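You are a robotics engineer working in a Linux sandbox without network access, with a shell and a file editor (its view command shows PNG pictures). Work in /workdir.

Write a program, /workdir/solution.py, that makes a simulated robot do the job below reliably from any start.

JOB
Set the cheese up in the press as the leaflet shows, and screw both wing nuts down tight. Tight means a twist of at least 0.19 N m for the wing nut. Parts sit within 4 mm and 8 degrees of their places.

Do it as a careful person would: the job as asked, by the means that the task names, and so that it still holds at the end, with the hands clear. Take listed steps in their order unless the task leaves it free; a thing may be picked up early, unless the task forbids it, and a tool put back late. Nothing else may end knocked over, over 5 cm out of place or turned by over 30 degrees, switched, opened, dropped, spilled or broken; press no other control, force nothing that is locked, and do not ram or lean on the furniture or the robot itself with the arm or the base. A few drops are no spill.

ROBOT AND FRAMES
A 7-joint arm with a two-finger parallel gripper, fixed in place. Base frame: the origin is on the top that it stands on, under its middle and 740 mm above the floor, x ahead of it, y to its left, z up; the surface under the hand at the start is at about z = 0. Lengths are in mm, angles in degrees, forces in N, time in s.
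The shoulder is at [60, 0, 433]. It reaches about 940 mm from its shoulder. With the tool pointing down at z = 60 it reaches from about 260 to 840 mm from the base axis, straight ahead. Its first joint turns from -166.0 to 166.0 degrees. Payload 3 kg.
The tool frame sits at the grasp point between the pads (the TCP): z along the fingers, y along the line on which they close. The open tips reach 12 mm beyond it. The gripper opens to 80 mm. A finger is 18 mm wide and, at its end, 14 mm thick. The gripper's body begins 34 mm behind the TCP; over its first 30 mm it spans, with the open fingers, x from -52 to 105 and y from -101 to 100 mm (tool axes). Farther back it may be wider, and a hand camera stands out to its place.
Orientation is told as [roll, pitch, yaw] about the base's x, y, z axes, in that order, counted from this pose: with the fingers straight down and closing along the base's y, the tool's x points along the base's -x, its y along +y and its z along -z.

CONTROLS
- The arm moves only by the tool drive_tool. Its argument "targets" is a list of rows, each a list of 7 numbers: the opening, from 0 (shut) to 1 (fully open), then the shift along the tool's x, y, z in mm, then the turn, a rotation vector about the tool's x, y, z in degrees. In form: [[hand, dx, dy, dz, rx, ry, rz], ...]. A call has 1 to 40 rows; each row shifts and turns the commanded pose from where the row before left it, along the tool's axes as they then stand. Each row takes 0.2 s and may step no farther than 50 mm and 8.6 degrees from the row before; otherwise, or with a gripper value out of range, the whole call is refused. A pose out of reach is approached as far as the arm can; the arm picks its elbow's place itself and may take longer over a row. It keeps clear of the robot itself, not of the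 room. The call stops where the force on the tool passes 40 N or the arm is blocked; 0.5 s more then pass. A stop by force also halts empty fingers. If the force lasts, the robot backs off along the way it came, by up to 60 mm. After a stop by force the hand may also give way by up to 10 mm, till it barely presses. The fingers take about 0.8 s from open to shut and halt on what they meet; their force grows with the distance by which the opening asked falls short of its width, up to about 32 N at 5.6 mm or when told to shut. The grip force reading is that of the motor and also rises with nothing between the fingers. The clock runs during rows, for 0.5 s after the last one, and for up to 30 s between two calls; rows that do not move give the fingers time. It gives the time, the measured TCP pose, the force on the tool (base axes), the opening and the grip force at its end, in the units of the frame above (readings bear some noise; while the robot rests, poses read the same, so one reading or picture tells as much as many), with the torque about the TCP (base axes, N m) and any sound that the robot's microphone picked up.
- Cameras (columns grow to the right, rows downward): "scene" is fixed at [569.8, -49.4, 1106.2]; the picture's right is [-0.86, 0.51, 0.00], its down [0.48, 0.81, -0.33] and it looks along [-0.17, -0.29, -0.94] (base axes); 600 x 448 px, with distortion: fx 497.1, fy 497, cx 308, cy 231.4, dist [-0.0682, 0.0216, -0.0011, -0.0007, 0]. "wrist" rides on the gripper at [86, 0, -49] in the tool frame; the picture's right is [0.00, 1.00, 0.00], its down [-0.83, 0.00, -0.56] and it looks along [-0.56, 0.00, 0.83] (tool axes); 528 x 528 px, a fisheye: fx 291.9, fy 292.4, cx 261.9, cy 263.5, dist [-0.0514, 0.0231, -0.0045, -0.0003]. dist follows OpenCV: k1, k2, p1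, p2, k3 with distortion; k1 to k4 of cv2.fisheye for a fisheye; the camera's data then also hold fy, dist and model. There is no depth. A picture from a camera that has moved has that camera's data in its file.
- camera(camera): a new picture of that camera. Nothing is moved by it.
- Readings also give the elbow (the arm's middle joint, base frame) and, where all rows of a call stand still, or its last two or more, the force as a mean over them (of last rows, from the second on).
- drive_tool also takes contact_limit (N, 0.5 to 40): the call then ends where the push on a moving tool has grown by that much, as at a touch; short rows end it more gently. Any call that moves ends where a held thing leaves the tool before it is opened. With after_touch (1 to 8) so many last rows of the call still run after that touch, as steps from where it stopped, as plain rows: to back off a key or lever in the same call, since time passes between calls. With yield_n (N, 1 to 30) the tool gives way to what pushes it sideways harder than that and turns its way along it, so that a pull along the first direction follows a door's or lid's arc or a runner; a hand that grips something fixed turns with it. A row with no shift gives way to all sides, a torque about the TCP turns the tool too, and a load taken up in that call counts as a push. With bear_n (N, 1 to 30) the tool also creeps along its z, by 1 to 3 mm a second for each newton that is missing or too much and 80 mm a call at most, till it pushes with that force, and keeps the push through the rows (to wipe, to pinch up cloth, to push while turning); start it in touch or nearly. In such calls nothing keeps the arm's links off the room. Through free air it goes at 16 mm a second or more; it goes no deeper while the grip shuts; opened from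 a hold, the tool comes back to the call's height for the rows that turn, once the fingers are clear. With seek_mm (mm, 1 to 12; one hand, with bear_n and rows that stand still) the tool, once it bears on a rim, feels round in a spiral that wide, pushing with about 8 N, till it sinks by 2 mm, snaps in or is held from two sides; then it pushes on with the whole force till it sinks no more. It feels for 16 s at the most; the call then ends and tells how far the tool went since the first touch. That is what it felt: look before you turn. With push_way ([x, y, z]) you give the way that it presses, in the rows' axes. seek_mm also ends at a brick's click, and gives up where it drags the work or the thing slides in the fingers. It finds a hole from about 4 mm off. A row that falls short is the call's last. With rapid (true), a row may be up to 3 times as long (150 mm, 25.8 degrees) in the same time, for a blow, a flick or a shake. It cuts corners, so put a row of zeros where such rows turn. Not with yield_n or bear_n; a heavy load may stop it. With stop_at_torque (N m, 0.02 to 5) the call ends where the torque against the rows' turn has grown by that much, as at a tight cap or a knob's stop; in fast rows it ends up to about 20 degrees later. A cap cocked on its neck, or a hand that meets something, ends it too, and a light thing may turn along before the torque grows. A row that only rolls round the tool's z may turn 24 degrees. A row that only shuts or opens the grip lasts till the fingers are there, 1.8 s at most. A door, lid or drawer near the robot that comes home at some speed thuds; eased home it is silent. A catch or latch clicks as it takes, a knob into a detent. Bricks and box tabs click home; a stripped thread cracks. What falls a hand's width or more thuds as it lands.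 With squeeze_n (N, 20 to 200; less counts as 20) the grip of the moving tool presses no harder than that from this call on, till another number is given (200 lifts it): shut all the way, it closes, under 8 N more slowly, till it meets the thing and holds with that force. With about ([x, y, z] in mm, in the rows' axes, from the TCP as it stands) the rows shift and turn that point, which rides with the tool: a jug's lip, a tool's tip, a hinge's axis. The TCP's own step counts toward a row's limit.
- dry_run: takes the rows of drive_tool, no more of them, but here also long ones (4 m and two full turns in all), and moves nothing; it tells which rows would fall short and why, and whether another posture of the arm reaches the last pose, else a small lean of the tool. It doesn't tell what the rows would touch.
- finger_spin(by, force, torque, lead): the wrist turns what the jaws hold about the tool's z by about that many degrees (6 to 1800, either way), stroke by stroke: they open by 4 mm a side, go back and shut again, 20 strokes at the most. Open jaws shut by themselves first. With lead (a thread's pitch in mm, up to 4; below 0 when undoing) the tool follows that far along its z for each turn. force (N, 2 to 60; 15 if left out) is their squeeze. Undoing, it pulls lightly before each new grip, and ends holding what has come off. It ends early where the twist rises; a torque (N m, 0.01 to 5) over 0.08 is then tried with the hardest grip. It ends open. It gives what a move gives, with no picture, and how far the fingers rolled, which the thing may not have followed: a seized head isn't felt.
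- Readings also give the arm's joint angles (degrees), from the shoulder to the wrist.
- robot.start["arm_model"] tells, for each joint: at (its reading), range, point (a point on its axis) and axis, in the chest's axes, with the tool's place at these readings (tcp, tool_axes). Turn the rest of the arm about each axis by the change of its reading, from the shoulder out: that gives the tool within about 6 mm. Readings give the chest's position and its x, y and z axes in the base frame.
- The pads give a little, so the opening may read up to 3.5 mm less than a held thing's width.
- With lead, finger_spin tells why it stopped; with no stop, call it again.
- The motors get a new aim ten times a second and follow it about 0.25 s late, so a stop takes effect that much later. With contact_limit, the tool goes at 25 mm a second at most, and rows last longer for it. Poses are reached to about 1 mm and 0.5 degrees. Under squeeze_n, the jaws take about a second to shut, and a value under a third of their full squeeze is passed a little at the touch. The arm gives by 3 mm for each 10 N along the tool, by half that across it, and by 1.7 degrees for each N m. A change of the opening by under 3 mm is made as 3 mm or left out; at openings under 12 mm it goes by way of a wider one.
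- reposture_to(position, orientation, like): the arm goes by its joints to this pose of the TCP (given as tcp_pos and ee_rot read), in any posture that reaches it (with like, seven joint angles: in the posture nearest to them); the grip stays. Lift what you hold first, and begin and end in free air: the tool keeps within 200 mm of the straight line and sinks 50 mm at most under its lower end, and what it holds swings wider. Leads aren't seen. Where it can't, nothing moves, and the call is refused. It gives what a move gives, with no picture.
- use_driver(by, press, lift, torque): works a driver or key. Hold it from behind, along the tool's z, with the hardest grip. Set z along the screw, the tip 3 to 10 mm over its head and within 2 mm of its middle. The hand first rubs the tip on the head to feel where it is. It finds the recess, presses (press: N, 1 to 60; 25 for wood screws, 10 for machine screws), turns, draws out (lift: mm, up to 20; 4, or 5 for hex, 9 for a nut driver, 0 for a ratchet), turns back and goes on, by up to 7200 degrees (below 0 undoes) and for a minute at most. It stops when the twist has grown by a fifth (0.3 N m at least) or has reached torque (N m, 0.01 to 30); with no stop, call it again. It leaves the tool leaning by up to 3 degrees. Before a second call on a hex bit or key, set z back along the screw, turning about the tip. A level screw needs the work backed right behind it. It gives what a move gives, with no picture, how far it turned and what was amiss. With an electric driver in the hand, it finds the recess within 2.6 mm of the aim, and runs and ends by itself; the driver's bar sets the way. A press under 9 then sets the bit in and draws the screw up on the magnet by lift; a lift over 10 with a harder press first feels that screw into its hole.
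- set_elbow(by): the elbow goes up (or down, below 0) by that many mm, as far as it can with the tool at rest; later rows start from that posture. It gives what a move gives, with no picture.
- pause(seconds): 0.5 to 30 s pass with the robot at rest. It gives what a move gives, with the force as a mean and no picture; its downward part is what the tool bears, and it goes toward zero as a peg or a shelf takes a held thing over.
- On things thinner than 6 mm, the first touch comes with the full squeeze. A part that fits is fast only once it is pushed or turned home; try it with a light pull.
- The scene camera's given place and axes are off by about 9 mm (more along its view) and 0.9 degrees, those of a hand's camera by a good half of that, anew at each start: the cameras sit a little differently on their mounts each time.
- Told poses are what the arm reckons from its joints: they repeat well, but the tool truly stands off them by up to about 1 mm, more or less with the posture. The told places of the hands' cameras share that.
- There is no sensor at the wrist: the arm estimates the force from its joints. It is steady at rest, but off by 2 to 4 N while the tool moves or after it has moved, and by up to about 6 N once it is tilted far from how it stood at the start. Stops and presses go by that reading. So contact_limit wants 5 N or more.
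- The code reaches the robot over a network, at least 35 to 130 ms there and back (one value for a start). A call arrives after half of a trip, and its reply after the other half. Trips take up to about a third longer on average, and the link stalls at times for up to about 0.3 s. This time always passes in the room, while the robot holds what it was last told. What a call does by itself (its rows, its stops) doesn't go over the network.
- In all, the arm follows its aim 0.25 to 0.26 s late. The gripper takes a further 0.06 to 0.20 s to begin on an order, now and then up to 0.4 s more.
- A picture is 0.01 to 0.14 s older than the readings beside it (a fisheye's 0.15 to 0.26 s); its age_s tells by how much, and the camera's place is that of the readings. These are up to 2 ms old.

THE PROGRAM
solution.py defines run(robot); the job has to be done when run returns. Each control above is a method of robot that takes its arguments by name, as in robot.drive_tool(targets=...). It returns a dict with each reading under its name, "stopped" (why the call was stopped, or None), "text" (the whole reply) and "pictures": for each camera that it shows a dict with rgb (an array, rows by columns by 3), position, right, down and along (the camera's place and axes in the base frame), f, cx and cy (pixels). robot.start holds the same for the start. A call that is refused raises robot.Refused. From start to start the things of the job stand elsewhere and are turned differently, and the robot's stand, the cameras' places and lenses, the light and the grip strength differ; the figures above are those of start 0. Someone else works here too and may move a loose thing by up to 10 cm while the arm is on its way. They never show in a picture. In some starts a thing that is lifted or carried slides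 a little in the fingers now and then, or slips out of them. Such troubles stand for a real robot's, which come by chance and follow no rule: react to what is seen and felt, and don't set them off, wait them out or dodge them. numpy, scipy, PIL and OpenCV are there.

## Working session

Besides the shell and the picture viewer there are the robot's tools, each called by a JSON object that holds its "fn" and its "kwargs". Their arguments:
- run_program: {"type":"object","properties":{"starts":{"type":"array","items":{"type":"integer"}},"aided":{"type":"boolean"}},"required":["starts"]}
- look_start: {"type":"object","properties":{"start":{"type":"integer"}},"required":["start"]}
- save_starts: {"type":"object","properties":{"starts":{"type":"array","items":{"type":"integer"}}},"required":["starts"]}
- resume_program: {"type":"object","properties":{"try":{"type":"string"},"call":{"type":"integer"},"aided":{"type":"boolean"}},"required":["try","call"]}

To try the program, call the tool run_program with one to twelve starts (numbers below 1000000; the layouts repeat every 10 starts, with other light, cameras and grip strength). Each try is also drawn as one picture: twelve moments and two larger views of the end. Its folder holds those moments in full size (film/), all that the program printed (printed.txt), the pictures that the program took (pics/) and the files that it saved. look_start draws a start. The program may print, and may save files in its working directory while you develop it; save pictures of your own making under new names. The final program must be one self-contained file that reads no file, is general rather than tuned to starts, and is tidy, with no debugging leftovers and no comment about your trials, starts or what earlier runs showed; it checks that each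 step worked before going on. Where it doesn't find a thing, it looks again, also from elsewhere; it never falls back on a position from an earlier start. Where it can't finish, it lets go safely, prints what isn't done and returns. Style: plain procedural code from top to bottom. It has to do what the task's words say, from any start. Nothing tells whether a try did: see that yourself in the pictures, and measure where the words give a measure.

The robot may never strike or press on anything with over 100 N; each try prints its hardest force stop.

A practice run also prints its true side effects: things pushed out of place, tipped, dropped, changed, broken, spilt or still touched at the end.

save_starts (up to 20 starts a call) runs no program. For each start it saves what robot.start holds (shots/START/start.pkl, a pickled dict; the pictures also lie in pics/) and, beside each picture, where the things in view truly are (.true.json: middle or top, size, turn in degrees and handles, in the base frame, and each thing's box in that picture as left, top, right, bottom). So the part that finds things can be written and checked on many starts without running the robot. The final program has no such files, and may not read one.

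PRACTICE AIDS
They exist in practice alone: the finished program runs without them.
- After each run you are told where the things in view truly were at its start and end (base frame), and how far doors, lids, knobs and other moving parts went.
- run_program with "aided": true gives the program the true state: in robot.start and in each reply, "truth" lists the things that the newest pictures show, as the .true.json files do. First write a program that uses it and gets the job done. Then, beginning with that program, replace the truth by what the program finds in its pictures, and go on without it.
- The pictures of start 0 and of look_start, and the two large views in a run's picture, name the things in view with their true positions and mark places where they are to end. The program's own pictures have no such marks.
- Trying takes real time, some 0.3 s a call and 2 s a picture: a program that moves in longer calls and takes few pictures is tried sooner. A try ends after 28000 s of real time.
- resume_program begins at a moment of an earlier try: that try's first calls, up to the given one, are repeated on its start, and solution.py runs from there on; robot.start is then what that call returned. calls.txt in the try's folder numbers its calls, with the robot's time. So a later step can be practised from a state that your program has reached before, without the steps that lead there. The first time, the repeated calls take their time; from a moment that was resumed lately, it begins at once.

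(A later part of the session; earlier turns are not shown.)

```bash
cd /workdir/dev; ls; wc -l p[0-9]_*.py; cat p0_head.py p1_arm.py
```

```text
all_looks.py
base.py
cal9.npy
cam.py
devhook.py
drop1.py
e1.py
e10.py
e11.py
e2.py
e3.py
e4.py
e5.py
e6.py
e7.py
e8.py
e9.py
empty.py
fit0.py
g1.py
g2.py
g3.py
k2.py
kin.py
lg.sh
mk.sh
mont.py
nutfit.py
off.py
old1
old2
old3
p0_head.py
p1_arm.py
p2_see.py
p3_find.py
p4_track.py
p5_parts.py
p6_nuts.py
p7_run.py
rings.py
s1.py
t1.py
t10.py
t11.py
t12.py
t13.py
t14.py
t15.py
t16.py
t17.py
t18.py
t19.py
t2.py
t20.py
t21.py
t22.py
t23.py
t24.py
t25.py
t26.py
t27.py
t28.py
t29.py
t3.py
t30.py
t31.py
t32.py
t33.py
t34.py
t35.py
t36.py
t37.py
t4.py
t5.py
t6.py
t7.py
t8.py
t9.py
  194 p0_head.py
  299 p1_arm.py
  260 p2_see.py
  185 p3_find.py
  166 p4_track.py
  400 p5_parts.py
  126 p6_nuts.py
   42 p7_run.py
 1672 total
"""Set the cheese up in the press and screw both wing nuts down.

The leaflet's order: whey pan between the pins, mould in the pan, follower on
the curd, bar over both rods, a spring on each rod, a wing nut on each rod.
Lengths are in mm, angles in degrees; poses are 4 x 4 matrices in the base frame.
"""
import contextlib
import functools
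import itertools

import cv2
import numpy as np
from scipy.fft import fft2, ifft2
from scipy.optimize import least_squares
from scipy.sparse.csgraph import shortest_path
from scipy.spatial.transform import Rotation

# ---------------------------------------------------------------- the things

DECK = 32.0
ROD_X = 100.0
ROD_TOP = 220.0
BOARD_TOP = 10.0
PAN_FLOOR = 4.0
CURD_TOP = 52.0
CLUTTER = 45.0
UPRIGHT = 7.0

# A tube is (x, y, inner radius, outer radius, bottom, top); a box is (x, y,
# half length, half width, bottom, top). A thing's origin is under its middle.
TUBES = {
    "press": [(x, 0, 0, 5, DECK, ROD_TOP) for x in (-ROD_X, ROD_X)]
    + [(x, y, 0, 3.8, DECK, 44) for x in (-52.9, 52.9) for y in (-52.9, 52.9)],
    "pan": [(0, 0, 66.6, 68.3, 0.5, 20), (0, 0, 0, 66.6, 0.5, PAN_FLOOR)],
    "mould": [(0, 0, 49.5, 52.7, 0, 85), (0, 0, 0, 59.5, 0, 4), (0, 0, 0, 49.5, 0, CURD_TOP)],
    "follower": [(0, 0, 0, 47, 0.5, 14), (0, 0, 0, 18.8, 14, 60)],
    "spring": [(0, 0, 6.4, 12, 0, 36)],
    "nut": [(0, 0, 5, 10.5, 0, 14)],
    "cheese": [(0, 0, 0, 50, 3, 41)],
}
BOXES = {
    "press": [(0, 0, 129.3, 84.5, 0, DECK - 1)],
    "bar": [(0, 0, 124.8, 20.8, 0, 24)],
    "board": [(0, 0, 85, 60, 0, BOARD_TOP)],
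    "nut": [(x, 0, 8, 2.3, 8, 26) for x in (-18, 18)],
    "stand": [(-15, 47, 175, 175, 65, 100), (10, 0, 125, 100, 100, 240), (-140, 160, 30, 30, 100, 1200)],
    "leaflet": [(0, 24 * i - 84, 210, 12, 0, 33 * (i + 1)) for i in range(8)],
}
ROUND = ("pan", "mould", "follower", "spring", "cheese")

# The height of a part's foot in its place, and the height from which it is led straight down.
SEATS = {"pan": (DECK, 50), "mould": (DECK + PAN_FLOOR, 60), "follower": (DECK + PAN_FLOOR + CURD_TOP, 127),
         "bar": (148, ROD_TOP + 4), "spring": (172, ROD_TOP + 4), "nut": (209, ROD_TOP + 4)}

state = {}  # the robot, its last readings and what it holds
world = {}  # the pose of every thing that has been seen and is not in the hand


class Trouble(Exception):
    """A step did not go as it should."""


# ---------------------------------------------------------------- geometry

def pose(xyz=(0, 0, 0), yaw=0.0, pitch=0.0, roll=0.0):
    frame = np.eye(4)
    frame[:3, :3] = Rotation.from_euler("xyz", [roll, pitch, yaw], degrees=True).as_matrix()
    frame[:3, 3] = xyz
    return frame


DOWN = np.diag([-1.0, 1.0, -1.0, 1.0])
inverse = np.linalg.inv


def hand_pose(xyz, yaw, lean=0.0):
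    """Fingers down, the camera behind as seen along yaw; lean tips the fingers forward."""
    return pose(xyz, yaw, -lean) @ DOWN


def nudge(change):
    """The pose of a shift and a rotation vector."""
    frame = np.eye(4)
    frame[:3, :3] = cv2.Rodrigues(np.radians(change[3:]))[0]
    frame[:3, 3] = change[:3]
    return frame


def shifted(frame, by):
    return pose(by) @ frame


def raised(frame, by):
    return shifted(frame, (0, 0, by))


def carry(frame, points):
    return np.asarray(points, float) @ frame[:3, :3].T + frame[:3, 3]


def heading(vector):
    return np.degrees(np.arctan2(vector[1], vector[0]))


def unit(angle):
    angle = np.radians(angle)
    return np.stack([np.cos(angle), np.sin(angle), 0 * angle], -1)


def wrap(angle, period=360.0):
    return (angle + period / 2) % period - period / 2


def tilt_of(frame):
    return np.degrees(np.arccos(np.clip(frame[2, 2], -1, 1)))


def turn_between(a, b):
    return np.degrees(Rotation.from_matrix(a[:3, :3].T @ b[:3, :3]).as_rotvec())


def angle_between(a, b):
    return np.linalg.norm(turn_between(a, b))


def distance_between(a, b):
    return np.linalg.norm(a[:3, 3] - b[:3, 3])


def poses_between(a, b, step):
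    """The straight way from one pose to another, in even steps."""
    shift, turn = b[:3, 3] - a[:3, 3], turn_between(a, b)
    count = int(max(np.linalg.norm(shift) / step, np.linalg.norm(turn) / min(8.0, step / 2))) + 1
    return [shifted(a @ nudge(np.r_[0, 0, 0, part * turn]), part * shift) for part in np.linspace(0, 1, count + 1)]


def kind_of(name):
    return name.split()[0]


def spun(kind, frame, angle):
    """The same pose of a thing, with its frame spun about its axis by as much of angle as its shape allows."""
    return frame @ pose(yaw=angle if kind in ROUND else 180 * round(angle / 180))


def distance_to(kind, points):
    """Signed distance of points, given in a thing's own frame, from that thing."""
    best = np.full(points.shape[:-1], np.inf)
    x, y, z = np.moveaxis(points, -1, 0)
    gaps = [[abs(x - cx) - a, abs(y - cy) - b, np.maximum(z0 - z, z - z1)]
            for cx, cy, a, b, z0, z1 in BOXES.get(kind, [])]
    for cx, cy, inner, outer, z0, z1 in TUBES.get(kind, []):
        r = np.hypot(x - cx, y - cy)
        gaps.append([np.maximum(r - outer, inner - r if inner else -outer), np.maximum(z0 - z, z - z1)])
    for gap in map(np.array, gaps):
        best = np.minimum(best, np.linalg.norm(np.maximum(gap, 0), axis=0) + np.minimum(gap.max(0), 0))
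    return best


def segment(a, b, spacing):
    """Points along a straight edge, each followed by the edge's direction."""
    a, b = np.array(a, float), np.array(b, float)
    length = np.linalg.norm(b - a)
    count = max(2, int(length / spacing))
    steps = (np.arange(count)[:, None] + 0.5) / count
    return np.c_[a + steps * (b - a), np.tile((b - a) / length, (count, 1))]


def ring(x, y, z, radius, spacing):
    count = max(16, int(2 * np.pi * radius / spacing))
    angles = np.arange(count) * 360.0 / count
    return np.c_[[x, y, z] + radius * unit(angles), unit(angles + 90)]


def rectangle(x, y, a, b, z, spacing):
    corners = [(x + a, y + b, z), (x - a, y + b, z), (x - a, y - b, z), (x + a, y - b, z)]
    return np.vstack([segment(corners[i - 1], corners[i], spacing) for i in range(4)])


@functools.cache
def hull_points(kind):
    edges = [ring(x, y, z, r, 10) for x, y, _, r, *ends in TUBES.get(kind, []) for z in ends]
    edges += [rectangle(x, y, a, b, z, 10) for x, y, a, b, *ends in BOXES.get(kind, []) for z in ends]
    return np.vstack(edges)[:, :3]


def middle_of(kind):
    return np.array([0, 0, hull_points(kind)[:, 2].max() / 2])


def bottom_of(kind, frame):
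    return carry(frame, hull_points(kind))[:, 2].min()


# ---------------------------------------------------------------- the arm

# Balls (x, y, z, radius) that fill the hand, its camera and the last link, in tool axes.
HAND_BALLS = np.array(
    [(0, y, -55, 22) for y in range(-81, 82, 18)]
    + [(0, y, -80, 30) for y in range(-75, 76, 25)]
    + [(-38, 0, -58, 18), (-38, 0, -84, 18), (92, 0, -62, 21), (58, 0, -77, 12), (0, -75, -138, 28)]
    + [(0, 0, z, 47) for z in (-140, -180, -220, -255)], float)
# Balls of the wrist and forearm: (back along the forearm, along joint 6's axis, radius).
ARM_BALLS = np.array([(0, 0, 50), (0, 55, 52), (0, 80, 52), (60, 80, 44), (120, 85, 42), (180, 55, 50),
                      (240, 10, 58), (310, 0, 60)], float)
BULK = len(HAND_BALLS) + len(ARM_BALLS)
LIMIT_MARGIN = np.array([5, 5, 5, 1.5, 5, 2, 6])
LONGEST_LEG = np.array([25, 25, 25, 25, 25, 25, 90])
# How unwilling each joint is to turn: in a posture of our choice, and as the arm itself goes along a straight way.
CHOSEN = np.array([0.002, 0.002, 0.02, 0.002, 0.02, 0.002, 0.002])
STRAIGHT = np.full(7, 0.01)


def arm_at(joints):
    """A point and the axis of every joint, and the tool's pose."""
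    model = state["arm"]
    turn, shift = np.eye(3), state["chest"]
    points, axes = [], []
    for axis, point, angle in zip(model["axis"], model["point"], np.radians(joints - model["at"])):
        points.append(turn @ point + shift)
        axes.append(turn @ axis)
        step = cv2.Rodrigues(axis * angle)[0]
        shift = shift + turn @ (point - step @ point)
        turn = turn @ step
    tool = np.eye(4)
    tool[:3, :3] = turn @ model["tool_axes"].T
    tool[:3, 3] = turn @ model["tcp"] + shift
    return np.array(points), np.array(axes), tool


def joint_limits():
    """Limits a little inside the true ones, which also keep the elbow up, bent and near the arm's plane."""
    low, high = state["arm"]["range"].T + [LIMIT_MARGIN, -LIMIT_MARGIN]
    low[1:4], high[2] = (-55, -65, 36), 65
    return low, high


def joints_for(target, seed, stiffness=CHOSEN):
    """Joint angles near seed that put the tool at target, or None."""
    low, high = joint_limits()
    joints = np.clip(seed, low, high)
    for _ in range(40):
        points, axes, tool = arm_at(joints)
        twist = cv2.Rodrigues(target[:3, :3] @ tool[:3, :3].T)[0].ravel()
        error = np.r_[target[:3, 3] - tool[:3, 3], 200 * twist]
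        jacobian = np.radians(np.r_[np.cross(axes, tool[:3, 3] - points).T, 200 * axes.T])
        push = jacobian.T @ error + stiffness ** 2 * (seed - joints)
        normal = jacobian.T @ jacobian + np.diag(stiffness ** 2 + 1e-5 * error @ error)
        step = np.linalg.solve(normal, push)
        free = ~(((joints <= low) & (step < 0)) | ((joints >= high) & (step > 0)))
        step[:] = 0
        step[free] = np.linalg.solve(normal[np.ix_(free, free)], push[free])
        joints = np.clip(joints + step * min(1, 20 / (abs(step).max() + 1e-9)), low, high)
        if abs(step).max() < 0.02:
            break
    return joints if np.linalg.norm(error) < 0.5 else None


def from_shoulder(xyz):
    """Level distance and bearing of a point from the shoulder."""
    offset = np.asarray(xyz)[:2] - state["arm"]["point"][0][:2]
    return np.linalg.norm(offset), heading(offset)


def polar(distance, bearing, z):
    return np.r_[state["arm"]["point"][0][:2], z] + distance * unit(bearing)


def posture_for(target, folded=False):
    """Joint angles for a pose, elbow up. Folded, the hand hangs inside the wrist: for near things."""
    distance, bearing = from_shoulder(target[:3, 3])
    roll = bearing - heading(target[:3, 1]) + 90
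    if folded:
        seed = [bearing + 5, 25, 10, 155, 150, -5, roll - 150]
    else:
        seed = [bearing, 25, 0, np.interp(distance, [300, 800], [160, 70]), 0, 25, roll]
    seed[6] = wrap(seed[6] + 45) - 45
    return joints_for(target, np.array(seed, float))


def room_at(points, ignore=()):
    """How far each point is from the nearest known thing."""
    return np.min([distance_to(kind_of(name), carry(inverse(frame), points))
                   for name, frame in world.items() if name not in ignore], axis=0)


def room_for(joints, opening, ignore=(), grip=None, floor=-5.0):
    """The distances of the arm's bulk, its fingers and what they hold from the things around and from a floor."""
    points, axes, tool = arm_at(joints)
    fingers = [(0, side * (opening / 2 + out), z, 9)
               for side in (-1, 1) for out, z in ((6, 3), (9, -12), (16, -26))]
    balls = np.r_[HAND_BALLS, fingers]
    centres = np.r_[points[5] - ARM_BALLS[:, :1] * axes[4] + ARM_BALLS[:, 1:2] * axes[5], carry(tool, balls[:, :3])]
    radii = np.r_[ARM_BALLS[:, 2], balls[:, 3]]
    if grip:
        load = carry(tool @ grip[1], hull_points(kind_of(grip[0])))
        centres, radii = np.r_[centres, load], np.r_[radii, np.zeros(len(load))]
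    return np.minimum(room_at(centres, ignore), centres[:, 2] - floor) - radii


def clearance(joints):
    return room_for(joints, state["gap"], grip=state["grip"], floor=CLUTTER).min()


def swing_is_clear(a, b, margin):
    return all(clearance(joints) >= margin for joints in np.linspace(a, b, int(abs(b - a).max() / 2.5) + 2))


def tightness_of(way, most=0.8):
    """How tight it gets, from 0 (ample room) to most, when the hand carries its load straight from pose to pose.

    The farther the arm has gone, the less sure its posture is, and the more room it wants. Joints at their
    limits and a twisted arm count as tight, too. A way that is tighter than most gives inf.
    """
    joints, tightness = state["joints"], 0.0
    for a, b in zip([state["tool"]] + way, way):
        for hand in poses_between(a, b, 20)[1:]:
            joints = joints_for(hand, joints, STRAIGHT)
            if joints is None:
                return np.inf
            room = room_for(joints, state["gap"] + 16, grip=state["grip"], floor=-np.inf)
            ample = np.where(np.arange(len(room)) < BULK, 30.0, 12.0)
            wanted = np.minimum(ample, 0.3 * distance_between(state["tool"], hand))
            tightness = max(tightness, ((wanted - room) / ample).max(), 0.6 * (joints == joint_limits()).any(),
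                            min(0.6, abs(joints - state["joints"])[[2, 4]].max() / 50 - 0.55))
            if tightness > most:
                return np.inf
    return tightness


def stops_near(joints):
    """Postures above and beside a given one, from which the way may be clear."""
    tool = arm_at(joints)[2]
    distance, bearing = from_shoulder(tool[:3, 3])
    z = tool[2, 3]
    if abs(joints[4]) > 60:
        unfolded = [joints_for(hand_pose(polar(reach, bearing, height), bearing - joints[6]),
                               np.array([bearing, 0, 0, 160, 0, 30, joints[6]]))
                    for reach, height in ((max(distance, 312), 200), (312, 280), (312, 345))]
        return [np.clip(stop + (swivel, 0, 0, 0, 0, 0, roll), *joint_limits())
                for stop in [joints] + unfolded if stop is not None
                for swivel, roll in ((0, 0), (0, 60), (0, -60), (30, 0), (-30, 0))]
    reach = np.clip(distance, 312, 760)
    places = [(reach, 0, height) for height in (z + 50, z + 110, 345) if z < height <= 345]
    places.append((np.clip(distance, 340, 700), 0, 430))
    if state["grip"] and z < 250:
        places += [(reach, side * np.degrees(170 / reach), z + up) for side in (-1, 1) for up in (0, 70)]
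    stops = []
    for reach, aside, height in places:
        above = pose(yaw=aside) @ tool
        above[:3, 3] = polar(reach, bearing + aside, height)
        stops.append(joints_for(above, joints + [aside, 0, 0, 0, 0, 0, 0]))
    return [stop for stop in stops if stop is not None]


def shortest_route(stops, margin):
    """The cheapest chain of clear swings from the first of these postures to the second, or None."""
    at_ends = min(margin, clearance(stops[0]) - 1.5, clearance(stops[1]) - 1.5)
    stops = np.array(stops[:2] + [joints for joints in stops[2:] if clearance(joints) > margin])
    heights = np.array([arm_at(joints)[2][2, 3] for joints in stops])
    cost = abs(stops[:, None] - stops).max(2) + 25 + heights * (0.2 if state["grip"] else 0)
    is_clear = functools.cache(lambda a, b: swing_is_clear(stops[a], stops[b], at_ends if min(a, b) < 2 else margin))
    while True:
        before = shortest_path(cost, indices=0, return_predecessors=True)[1]
        if before[1] < 0:
            return None
        route = [1]
        while route[0]:
            route.insert(0, before[route[0]])
        blocked_leg = next((leg for leg in zip(route, route[1:]) if not is_clear(*leg)), None)
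        if not blocked_leg:
            return list(stops[route[1:]])
        cost[blocked_leg] = np.inf


def route_to(goal):
    """Postures to swing through, ending with goal, that keep clear of everything known."""
    ends = [state["joints"], goal]
    stops = stops_near(ends[0]) + stops_near(goal)
    scatter = state["dice"].normal(0, (15, 12, 10, 8, 20, 15, 35), (60, 1, 7))
    others = list(np.clip(ends + scatter, *joint_limits()).reshape(-1, 7))
    for via, margin in ((stops, 20), (stops, 10), (stops + others[:40], 10), (stops + others, 6)):
        route = shortest_route(ends + via, margin)
        if route:
            return route
    raise Trouble("no clear way for the arm")


# ---------------------------------------------------------------- moving

def note(reply):
    roll, pitch, yaw = reply["ee_rot"]
    state.update(tool=pose(reply["tcp_pos"], yaw, pitch, roll) @ DOWN, gap=reply["finger_gap"],
                 joints=np.array(reply["joint angles"], float), force=np.array(reply["contact_force"]),
                 torque=np.array(reply["torque"]))
    return reply


def holds():
    return 0.4 * state["width"] < state["gap"] < 1.15 * state["width"] + 2


def drive(rows, **options):
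    """Run rows of (shift, turn) with the present opening. Returns why it stopped, or None."""
    rows = [[state["opening"] / 80] + [float(v) for v in row] for row in rows]
    for first in range(0, len(rows), 40):
        stopped = note(state["robot"].drive_tool(targets=rows[first:first + 40], **options))["stopped"]
        if state["grip"] and not holds():
            raise Trouble(f"the {kind_of(state['grip'][0])} slipped out of the fingers")
        if stopped:
            return stopped
    return None


STILL = [0.0] * 6


def rows_to(target, step):
    poses = poses_between(state["tool"], target, step)
    return [np.r_[(inverse(a) @ b)[:3, 3], turn_between(a, b)] for a, b in zip(poses, poses[1:])]


def move(target, step=25.0):
    """Go straight to a pose through free air."""
    stopped = drive(rows_to(target, step))
    if stopped or distance_between(state["tool"], target) > 6:
        raise Trouble(f"the hand did not get to its place ({stopped})")


def move_exactly(target, step=25.0):
    move(target, step)
    for _ in range(3):
        if distance_between(state["tool"], target) < 0.3 and angle_between(state["tool"], target) < 0.2:
            break
        drive(rows_to(target, step) + [STILL])


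def feel_to(target, step=2.0):
    """Go slowly toward a pose; True if something was touched on the way. An early touch is felt twice."""
    touch = np.full(3, np.inf)
    for _ in range(4):
        if not drive(rows_to(target, step), contact_limit=7.0):
            return False
        here = state["tool"][:3, 3]
        if np.linalg.norm(here - target[:3, 3]) < 8 or np.linalg.norm(here - touch) < 2.5:
            break
        touch = here
    return True


def set_opening(width):
    state["opening"] = float(np.clip(width, 0, 80))
    drive([STILL])


def swing(goal):
    """Go by the joints, in legs so short that the arm keeps to the planned way."""
    legs = int((abs(goal - state["joints"]) / LONGEST_LEG).max()) + 1
    for joints in np.linspace(state["joints"], goal, legs + 1)[1:]:
        tool = arm_at(joints)[2]
        angles = Rotation.from_matrix((tool @ DOWN)[:3, :3]).as_euler("xyz", degrees=True)
        reply = state["robot"].reposture_to(position=tool[:3, 3].tolist(), orientation=angles.tolist(),
                                            like=joints.tolist())
        if note(reply)["stopped"]:
            raise Trouble(f"the arm was stopped on its way ({reply['stopped']})")


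def travel(goal):
    """Take the arm to the joint angles goal, round everything in the way. If it refuses, set out from higher up."""
    if goal is None:
        raise Trouble("a place is out of reach")
    for _ in range(4):
        with contextlib.suppress(state["robot"].Refused):
            for joints in route_to(goal):
                swing(joints)
            return
        higher = raised(state["tool"], 60)
        if tightness_of([higher]) < 1:
            move(higher)
    raise Trouble("the arm cannot swing to its place")


def begin(robot):
    world.clear()
    world["stand"] = pose()
    state.clear()
    state.update(robot=robot, opening=80.0, grip=None, mount=np.eye(4), lost={}, dice=np.random.default_rng(0),
                 arm={key: np.array(value, float) for key, value in robot.start["arm_model"].items()},
                 chest=np.array(robot.start["chest position"], float))
    state["arm"]["axis"] /= np.linalg.norm(state["arm"]["axis"], axis=1)[:, None]
    note(robot.start)
```

```bash
cd /workdir/dev; cat p2_see.py p3_find.py
```

```text
# ---------------------------------------------------------------- seeing

def view_of(reply, camera):
    view = dict(reply["pictures"][camera])
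    view["told"] = np.eye(4)
    view["told"][:3] = np.array([view["right"], view["down"], view["along"], view["position"]], float).T
    view["image"] = cv2.GaussianBlur(view["rgb"].astype(np.float32), (0, 0), 0.6)
    view.update(on_hand=camera == "wrist", tool=state["tool"], gap=state["gap"])
    return view


def look(camera="wrist"):
    """Take a picture with the arm at rest."""
    note(state["robot"].pause(seconds=0.5))
    return view_of(state["robot"].camera(camera=camera), camera)


def camera_of(view, mount=None):
    if not view["on_hand"]:
        return view["told"]
    return view["told"] @ (state["mount"] if mount is None else mount)


def project(view, points, mount=None):
    camera = camera_of(view, mount)
    x, y, z = np.moveaxis((points - camera[:3, 3]) @ camera[:3, :3], -1, 0)
    k = view["dist"]
    if view["model"] == "fisheye":
        r = np.hypot(x, y) + 1e-9
        angle = np.minimum(np.arctan2(r, z), 1.5)
        scale = angle * np.polyval([k[3], k[2], k[1], k[0], 1], angle ** 2) / r
        u, v = x * scale, y * scale
    else:
        x, y = (np.clip(c / np.maximum(z, 1), -1.2, 1.2) for c in (x, y))
        r = x * x + y * y
        scale = np.polyval([k[4], k[1], k[0], 1], r)
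        u = x * scale + 2 * k[2] * x * y + k[3] * (r + 2 * x * x)
        v = y * scale + 2 * k[3] * x * y + k[2] * (r + 2 * y * y)
    return np.stack([view["f"] * u + view["cx"], view["fy"] * v + view["cy"]], -1)


def sample(image, pixels):
    pixels = pixels.astype(np.float32)
    return cv2.remap(image, pixels[..., 0], pixels[..., 1], cv2.INTER_LINEAR)


def blocked(points, eye, boxes, tubes, shrink=0.4):
    """Which of the sight lines from the points to the eye pass through these solids."""
    ray = eye - points + 1e-9
    hit = np.zeros(points.shape[:-1], bool)
    for x, y, a, b, z0, z1 in boxes:
        low, high = np.array([x - a, y - b, z0]) + shrink, np.array([x + a, y + b, z1]) - shrink
        t0, t1 = (low - points) / ray, (high - points) / ray
        hit |= np.maximum(np.minimum(t0, t1).max(-1), 0) < np.minimum(np.maximum(t0, t1).min(-1), 1)
    for x, y, inner, outer, z0, z1 in tubes:
        t0, t1 = ((z - points[..., 2]) / ray[..., 2] for z in (z0 + shrink, z1 - shrink))
        first, last = np.maximum(np.minimum(t0, t1), 0), np.minimum(np.maximum(t0, t1), 1)
        flat, way = points[..., :2] - (x, y), ray[..., :2]
        nearest = np.clip(-(flat * way).sum(-1) / (way * way).sum(-1), first, last)
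        near, r0, r1 = (np.linalg.norm(flat + t[..., None] * way, axis=-1) for t in (nearest, first, last))
        hit |= (first < last) & (near < outer - shrink) & (np.maximum(r0, r1) > inner + shrink)
    return hit


def in_sight(view, points, things):
    """Which points lie in the picture, hidden neither by the hand nor by any of the things."""
    pixels = project(view, points)
    size = np.array(view["rgb"].shape[1::-1])
    seen = ((pixels > 4) & (pixels < size - 5)).all(-1)
    eye = camera_of(view)[:3, 3]
    solids = [(frame, BOXES.get(kind_of(name), []), TUBES.get(kind_of(name), []))
              for name, frame in things.items() if name != "leaflet"]
    if view["on_hand"]:
        seen &= np.linalg.norm(pixels - (view["cx"], view["cy"]), axis=-1) < 284
        half = view["gap"] / 2
        hand = [(0, 0, 25, 105, -110, -31)]
        for side in (-1, 1):
            hand += [(0, side * (half + 8), 10, 7.5, -12, 13), (0, side * (half + 17), 13, 14, -36, -8)]
        solids.append((view["tool"], hand, []))
    for frame, boxes, tubes in solids:
        back = inverse(frame)
        seen &= ~blocked(carry(back, points), carry(back, eye), boxes, tubes)
    return seen


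LEAFLET = np.array([(-210, -96, 0), (210, -96, 0), (210, 96, 265), (-210, 96, 265)])
WING = [(9, 3.5), (21.8, 9), (25.8, 20), (22.5, 27), (15, 26.2), (8, 14)]
NUT_PARTS = [np.vstack([ring(0, 0, 0, 12, 3), ring(0, 0, 14, 9.5, 3)])[:, :3]] + [
    np.array([(side * x, y, z) for x, z in WING for y in (-2.25, 2.25)]) for side in (-1, 1)]


def silhouette(parts, eye):
    """The outer contour, seen from eye, of a thing that is made of convex parts."""
    axes = np.linalg.svd(eye[None])[2]

    def flat(points):
        local = (points - eye) @ axes.T
        return (100 * local[:, 1:] / local[:, :1]).astype(np.float32)

    loops = [part[cv2.convexHull(flat(part), returnPoints=False)[:, 0]] for part in parts]
    edges = []
    for loop in loops:
        edge = np.vstack([segment(a, b, 1.2) for a, b in zip(loop, np.roll(loop, 1, 0))])
        others = [flat(other) for other in loops if other is not loop]
        edges.append(edge[[all(cv2.pointPolygonTest(other, tuple(spot), True) < -0.3 for other in others)
                           for spot in flat(edge[:, :3])]])
    return np.vstack(edges)


def outline(kind, eye):
    """The edges of a thing that stand out when seen from eye: points, each with its direction."""
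    edges = []

    def rim(x, y, z, radius, facing, spacing):
        """facing: 1 keeps the half toward the eye, -1 the other half, 0 all of it."""
        edge = ring(x, y, z, radius, spacing)
        outward = (edge[:, :2] - (x, y)) / radius
        edges.append(edge[facing * ((eye[:2] - edge[:, :2]) * outward).sum(1) >= 0])

    def flanks(x, y, radius, z0, z1, spacing):
        reach = np.linalg.norm(eye[:2] - (x, y))
        if reach > 1.5 * radius:
            for side in (-1, 1):
                foot = (x, y, 0) + radius * unit(heading(eye[:2] - (x, y))
                                                 + side * np.degrees(np.arccos(radius / reach)))
                edges.append(segment(foot + (0, 0, z0), foot + (0, 0, z1), spacing))

    if kind in ("press", "bar", "board"):
        _, _, a, b, _, top = BOXES[kind][0]
        edge = rectangle(0, 0, a, b, top, 6 if kind == "press" else 3)
        outward = np.c_[edge[:, 4], -edge[:, 3]]
        if kind == "press":
            edge[((eye[:2] - edge[:, :2]) * outward).sum(1) > 0, 2] = 0
        edges.append(edge)
    if kind == "press":
        for x in (-ROD_X, ROD_X):
            flanks(x, 0, 5, 60, ROD_TOP - 4, 6)
            rim(x, 0, ROD_TOP - 0.7, 4.8, -1, 1.5)
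    elif kind == "bar":
        for x in (-ROD_X, ROD_X):
            rim(x, 0, 24, 6, 0, 1)
    elif kind == "spring":
        for z, facing in ((36, -1 if eye[2] > 36 else 1), (0, -1 if eye[2] < 0 else 1)):
            rim(0, 0, z, 12, facing, 0.8)
            if facing < 0 and abs(eye[2] - z) > 0.25 * np.linalg.norm(eye[:2]):
                rim(0, 0, z, 6.4, 0, 0.8)
        flanks(0, 0, 12, 0, 36, 0.8)
    elif kind == "pan":
        rim(0, 0, 20.5, 68.6, 0, 4)
        rim(0, 0, 4.2, 64.8, -1, 4)
        flanks(0, 0, 68.3, 0, 20, 4)
    elif kind == "mould":
        rim(0, 0, 86, 52.7, -1, 3.5)
        rim(0, 0, 86, 49.5, 1, 3.5)
        rim(0, 0, 0, 59.5, 1, 3.5)
        flanks(0, 0, 52.7, 30, 85, 3.5)
    elif kind == "follower":
        rim(0, 0, 60, 18.8, 0, 2)
        rim(0, 0, 14, 47, 0, 3)
        rim(0, 0, 1, 47, 1, 3)
        flanks(0, 0, 18.8, 18, 58, 3)
    elif kind == "cheese":
        rim(0, 0, 41, 50, -1, 4)
        rim(0, 0, 3, 50, 1, 4)
    elif kind == "nut":
        edges.append(silhouette(NUT_PARTS, eye))
    elif kind == "leaflet":
        edges += [segment(a, b, 10) for a, b in zip(LEAFLET, np.roll(LEAFLET, 1, 0))]
    return np.vstack(edges)


def visible_edges(name, frame, view):
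    edges = outline(kind_of(name), carry(inverse(frame), camera_of(view)[:3, 3]))
    things = {**world, name: frame}
    if kind_of(name) == "nut":
        del things[name]
    if state["grip"] and state["grip"][0] != name:
        things[state["grip"][0]] = view["tool"] @ state["grip"][1]
    return edges[in_sight(view, carry(frame, edges[:, :3]), things)]


def edge_profiles(view, frame, edges, offsets):
    """Where the edges fall in the picture, their normals, and the contrast at offsets along those."""
    pixels = project(view, carry(frame, edges[:, :3]))
    along = project(view, carry(frame, edges[:, :3] + 0.2 * edges[:, 3:])) - pixels
    along /= np.linalg.norm(along, axis=1)[:, None] + 1e-9
    normal = np.c_[-along[:, 1], along[:, 0]]
    spots = pixels[:, None] + offsets[:, None] * normal[:, None]
    step = sum(sign * sample(view["image"], spots + (sign * 0.5 * normal + aside * along)[:, None])
               for sign in (-1, 1) for aside in (-1, 0, 1))
    return pixels, normal, np.linalg.norm(step, axis=2) / 3


def match_edges(view, frame, edges, reach):
    """The picture's edge next to each edge point: its place, its normal and whether there is one."""
    offsets = np.arange(-reach - 0.5, reach + 0.6, 0.5)
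    pixels, normal, contrast = edge_profiles(view, frame, edges, offsets)
    peak = (contrast[:, 1:-1] >= contrast[:, :-2]) & (contrast[:, 1:-1] > contrast[:, 2:])
    best = np.argmax(peak * contrast[:, 1:-1] * np.exp(-0.5 * (offsets[1:-1] / reach) ** 2), axis=1)
    rows = np.arange(len(edges))
    before, top, after = (contrast[rows, best + i] for i in range(3))
    offset = offsets[best + 1] + 0.25 * np.clip((before - after) / (before - 2 * top + after - 1e-9), -1, 1)
    return pixels + offset[:, None] * normal, normal, peak[rows, best] & (top > 6)


# How far (x, y, z, and turns about them) a pose may be expected to lie from its first guess.
STANDING = (20, 20, 0, 0, 0, 10)
FREE = (8, 8, 8, 8, 8, 8)


def fit(name, guess, views, spread=STANDING, reaches=(5, 3, 2, 1.5), pivot=None, near=None, calibrate=False):
    """Fit a thing's outline to the pictures. Returns its pose and the share of edge points that agree.

    The spread is counted in the axes of pivot, or of the thing. With near, only the edges close to
    that point of the thing count. With calibrate, the wrist camera's place on its mount is fitted too.
    """
    spread = np.r_[spread, np.array([8, 8, 8, 1, 1, 0]) * calibrate]
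    spread[5] *= kind_of(name) not in ROUND
    pivot = guess if pivot is None else pivot
    from_pivot, first_mount = inverse(pivot) @ guess, state["mount"]

    def poses(values):
        return pivot @ nudge(spread[:6] * values[:6]) @ from_pivot, first_mount @ nudge(spread[6:] * values[6:])

    def misfit(values, matches):
        frame, mount = poses(values)
        return np.concatenate([((project(view, carry(frame, points), mount) - spots) * normal).sum(1)
                               for view, points, spots, normal in matches] + [0.5 * values])

    frame, change, share = guess, np.zeros(12), 0.0
    for reach in reaches:
        matches, count = [], 0
        for view in views:
            edges = visible_edges(name, frame, view)
            if near is not None:
                edges = edges[np.linalg.norm(edges[:, :3] - near, axis=1) < 45]
            count += len(edges)
            if len(edges):
                spots, normal, found = match_edges(view, frame, edges, reach)
                matches.append((view, edges[found, :3], spots[found], normal[found]))
        if sum(len(match[1]) for match in matches) < 10:
            return guess, 0.0
        result = least_squares(misfit, change, args=(matches,), loss="cauchy", f_scale=max(0.4, reach / 4),
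                               max_nfev=25)
        change = result.x
        frame, state["mount"] = poses(change)
        share = (abs(result.fun[:-12]) < 0.8).sum() / max(count, 50 if near is None else 15)
    return frame, share


def fit_near(name, guess, views, spread, pivot=None, near=None, trust=0.0):
    """The best of several fits, begun to all sides of the guess. With trust, a fit that keeps to it is preferred."""
    pivot = guess if pivot is None else pivot
    starts = [np.zeros(6)] + [side * 0.8 * step for step in np.diag(spread) if step.max() > 2 for side in (-1, 1)]
    fits = [fit(name, pivot @ nudge(start) @ inverse(pivot) @ guess, views, spread, reaches, pivot, near)
            for start in starts for reaches in ((3, 2, 1.5), (10, 6, 4, 2.5, 1.5))]
    changes = np.array([angle_between(guess, frame) + distance_between(guess, frame) for frame, _ in fits])
    return fits[np.argmax([share for _, share in fits] - 0.005 * changes - trust * np.minimum(changes / 6, 1))]


# ---------------------------------------------------------------- finding

# A thing's tint, as the logarithms of red over green and of blue over green.
TINTS = {"press": (0.38, -0.3), "pan": (0.04, -0.04), "mould": (0, -0.07), "follower": (0.09, -0.27),
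         "bar": (0.46, -0.4), "board": (0.42, -0.38), "leaflet": (0, -0.05), "spring": (-0.42, 0.5),
         "nut": (0.42, -0.65), "cheese": (0.15, -0.58)}
TABLE_TINT = np.array([0.14, -0.22])
# The share of its outline that has to agree with the picture for a thing to count as seen.
SURE = {"press": 0.42, "pan": 0.5, "mould": 0.45, "follower": 0.55, "bar": 0.55, "board": 0.5,
        "leaflet": 0.3, "spring": 0.5, "nut": 0.5, "cheese": 0.45}


def tint_of(colours):
    logs = np.log(colours + 8)
    return logs[..., ::2] - logs[..., 1:2]


def stencil(kind):
    """The level edges by which a thing is searched for, the search's cell size and its step of turn."""
    if kind == "press":
        return [rectangle(0, 0, 129.3, 84.5, 31, 3), rectangle(0, 0, 129.3, 84.5, 0, 6)], 4, 3
    if kind == "bar":
        return [rectangle(0, 0, 124.8, 20.8, 24, 4)] + [ring(x, 0, 24, 6, 1) for x in (-ROD_X, ROD_X)], 2.5, 2
    if kind == "board":
        return [rectangle(0, 0, 85, 60, BOARD_TOP - 2, 3)], 3, 3
    if kind == "leaflet":
        return [segment(*LEAFLET[:2], 8)] + [segment((x, -77, 28), (x, -57, 28), 1.5) for x in (-210, 210)], 4, 2
    if kind == "nut":
        wings = [rectangle(x, 0, 7, 2.3, 22, 1.5) for x in (-19, 19)]
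        return [ring(0, 0, 14, 9.5, 2), ring(0, 0, 0, 12, 3)] + wings, 1, 8
    rings = {"pan": [(20, 67.5)], "mould": [(85, 52), (0, 59.5)], "follower": [(14, 47), (60, 18.8)],
             "spring": [(36, 12), (36, 6.4)], "cheese": [(41, 50), (3, 50)]}[kind]
    return [ring(0, 0, z, radius, radius / 16) for z, radius in rings], min(2.5, rings[0][1] / 10), 360


def edge_map(kind, view, points):
    """Edges next to a thing's tint on a level grid, as complex numbers of twice the normal's angle."""
    seen = cv2.erode(in_sight(view, points, {}).astype(np.uint8), np.ones((5, 5)))
    image = cv2.GaussianBlur(sample(view["image"], project(view, points)), (0, 0), 0.8)
    alike = np.exp(-((tint_of(image) - TINTS[kind]) ** 2).sum(2) / 0.2 ** 2)
    slope = cv2.Sobel(image, -1, 1, 0) + 1j * cv2.Sobel(image, -1, 0, 1)
    edges = (slope ** 2).sum(2) / ((abs(slope) ** 2).sum(2) + 80.0 ** 2)
    return (seen * cv2.dilate(cv2.blur(alike, (3, 3)), np.ones((7, 7))) * edges).astype(np.complex64)


def level_grid(kind, radius, cell):
    """A grid about the origin, wide enough for a thing anywhere within radius."""
    half = int((radius + np.linalg.norm(hull_points(kind), axis=1).max()) / cell) + 3
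    steps = (np.arange(cv2.getOptimalDFTSize(2 * half)) - half) * cell
    return np.stack(np.broadcast_arrays(steps, steps[:, None], 0), -1)


def spectrum(points, directions, grid):
    """The filter that sums an edge map along these edges."""
    marks = np.zeros(grid.shape[:2], np.complex64)
    spots = np.round(points / (grid[0, 1, 0] - grid[0, 0, 0])).astype(int) % len(grid)
    np.add.at(marks, (spots[:, 1], spots[:, 0]), -np.exp(2j * np.arctan2(directions[:, 1], directions[:, 0])))
    return fft2(marks).conj()


def peaks(trials, grid, radius, count, apart):
    """The best poses and their scores, from trials of a pose and its scores when shifted over the grid."""
    best, winner, poses = np.zeros(grid.shape[:2]), np.zeros(grid.shape[:2], int), []
    for frame, score in trials:
        winner[score > best] = len(poses)
        best = np.maximum(best, score)
        poses.append(frame)
    best[np.linalg.norm(grid, axis=2) > radius] = 0
    found = []
    for _ in range(count):
        spot = np.unravel_index(best.argmax(), best.shape)
        found.append((shifted(poses[winner[spot]], grid[spot]), best[spot]))
        best[np.linalg.norm(grid - grid[spot], axis=2) < apart] = 0
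    return found


def upright_trials(kind, views, around, grid):
    """Scores of a thing that stands at the height of around, in each of its turns."""
    edges, _, step = stencil(kind)
    edges = np.vstack(edges)
    layers = {z: fft2(sum(edge_map(kind, view, grid + around + (0, 0, z)) for view in views))
              for z in set(edges[:, 2])}
    for turn in range(0, 360 if kind == "leaflet" else 180, step):
        points, directions = (carry(pose(yaw=turn), part) for part in (edges[:, :3], edges[:, 3:]))
        total = sum(layer * spectrum(points[edges[:, 2] == z], directions[edges[:, 2] == z], grid)
                    for z, layer in layers.items())
        yield pose(around, turn), ifft2(total).real / len(edges)


def attitudes(kind):
    """The ways in which a part may lie after a fall."""
    if kind == "bar":
        return [pose(yaw=yaw, pitch=pitch) for yaw in range(0, 180, 3) for pitch in (-12, 0, 12)]
    if kind == "nut":
        tilts = ((0, 0), (0, 30), (0, 55), (0, 90), (0, 121), (25, 0), (45, 0), (30, 35), (30, -35))
        return [pose(yaw=yaw, pitch=pitch, roll=roll) for pitch, roll in tilts
                for yaw in range(0, 360 if pitch or roll else 180, 12)]
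    tilts = {"spring": (25, 50, 90), "follower": (15, 30, 45)}.get(kind, (12, 24))
    return [pose()] + [pose(yaw=yaw, roll=tilt) for tilt in tilts for yaw in range(0, 360, 30 if tilt < 60 else 10)]


def fallen_trials(kind, views, around, grid, heights):
    """Scores of a part whose middle is near around and at one of the heights, in each of its attitudes."""
    layers = {z: [fft2(edge_map(kind, view, grid + (*around[:2], z))) for view in views] for z in heights}
    for attitude in attitudes(kind):
        frame = attitude @ pose(-middle_of(kind))
        filters, count = [], 0
        for view in views:
            eye = camera_of(view)[:3, 3] - around
            edges = outline(kind, carry(inverse(frame), eye))
            ends = carry(frame, [edges[:, :3], edges[:, :3] + edges[:, 3:]])
            cast = eye + (ends - eye) * eye[2] / (eye[2] - ends[..., 2:])
            filters.append(spectrum(cast[0], cast[1] - cast[0], grid))
            count += len(edges)
        for z in heights:
            if z + bottom_of(kind, frame) > -10:
                total = sum(layer * one for layer, one in zip(layers[z], filters))
                yield shifted(frame, (*around[:2], z)), ifft2(total).real / count


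def tint_at(views, frame, edges):
    points = carry(frame, edges[:, :3])
    tints = np.vstack([tint_of(sample(view["image"], project(view, points)[None])[0])[in_sight(view, points, {})]
                       for view in views])
    return np.median(tints, axis=0) if len(tints) > 10 else np.full(2, np.nan)


def stands_out(kind, frame, views):
    """Whether a straight-edged thing at this pose differs in tint from the table round it as it should."""
    if kind == "leaflet":
        inside, outside = segment((-200, -88, 11), (200, 0, 132), 8), segment((-200, -115, 0), (200, -115, 0), 8)
    elif kind in ("press", "bar", "board"):
        _, _, a, b, _, top = BOXES[kind][0]
        inside, outside = rectangle(0, 0, a - 8, b - 8, top, 8), rectangle(0, 0, a + 25, b + 25, 0, 8)
    else:
        return True
    inside, outside = tint_at(views, frame, inside), tint_at(views, frame, outside)
    contrast = TINTS[kind] - TABLE_TINT
    return (inside - outside) @ contrast > 0.5 * contrast @ contrast and abs(outside - TABLE_TINT).max() < 0.2


def is_free(name, frame):
    """Whether a thing at this pose would be clear of all the other things."""
    body = carry(frame, hull_points(kind_of(name)) * 0.86 + (0, 0, 3))
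    return room_at(body, ignore=[name] + riders_of(name)).min() > -1


def riders_of(name):
    """The things that stand on the press or on the peg board."""
    if name not in ("press", "board") or name not in world:
        return []
    return [other for other, frame in world.items() if other != name and frame[2, 3] > 5
            and distance_to(name, carry(inverse(world[name]), np.r_[frame[:2, 3], 5])) < 0]


def find(name, views, around, radius):
    """Search the pictures for an upright thing at the height of around. Returns its pose, or None."""
    kind, found = kind_of(name), []
    cell = stencil(kind)[1]
    grid = level_grid(kind, radius, cell)
    for guess, score in peaks(upright_trials(kind, views, np.asarray(around, float), grid), grid, radius, 5, 10 * cell):
        if score > 0.1 and is_free(name, guess) and stands_out(kind, guess, views):
            frame, share = fit(name, guess, views)
            if share > SURE[kind]:
                found.append((score * share, frame))
    return max(found, key=lambda entry: entry[0])[1] if found else None


def find_fallen(name, views, around, radius):
    """Search the pictures for a part that may lie in any way and on anything. Returns its pose, or None."""
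    kind, found = kind_of(name), []
    middle, cell = middle_of(kind), stencil(kind)[1]
    wide, close = level_grid(kind, radius, cell), level_grid(kind, 25, cell)
    heights = np.arange(10, max(135, SEATS[kind][0] + 40), 15)
    for rough, _ in peaks(fallen_trials(kind, views, np.r_[around[:2], 30], wide, heights), wide, radius, 7, 25):
        centre = carry(rough, middle)
        trials = fallen_trials(kind, views, centre, close, centre[2] + np.arange(-18, 19, 6))
        for guess, score in peaks(trials, close, 25, 3, 4):
            if score > 0.08:
                frame, share = fit(name, guess, views, FREE, pivot=guess @ pose(middle))
                if share > SURE[kind] and is_free(name, frame) and bottom_of(kind, frame) > -8:
                    found.append((score * share, frame))
    return max(found, key=lambda entry: entry[0])[1] if found else None
```

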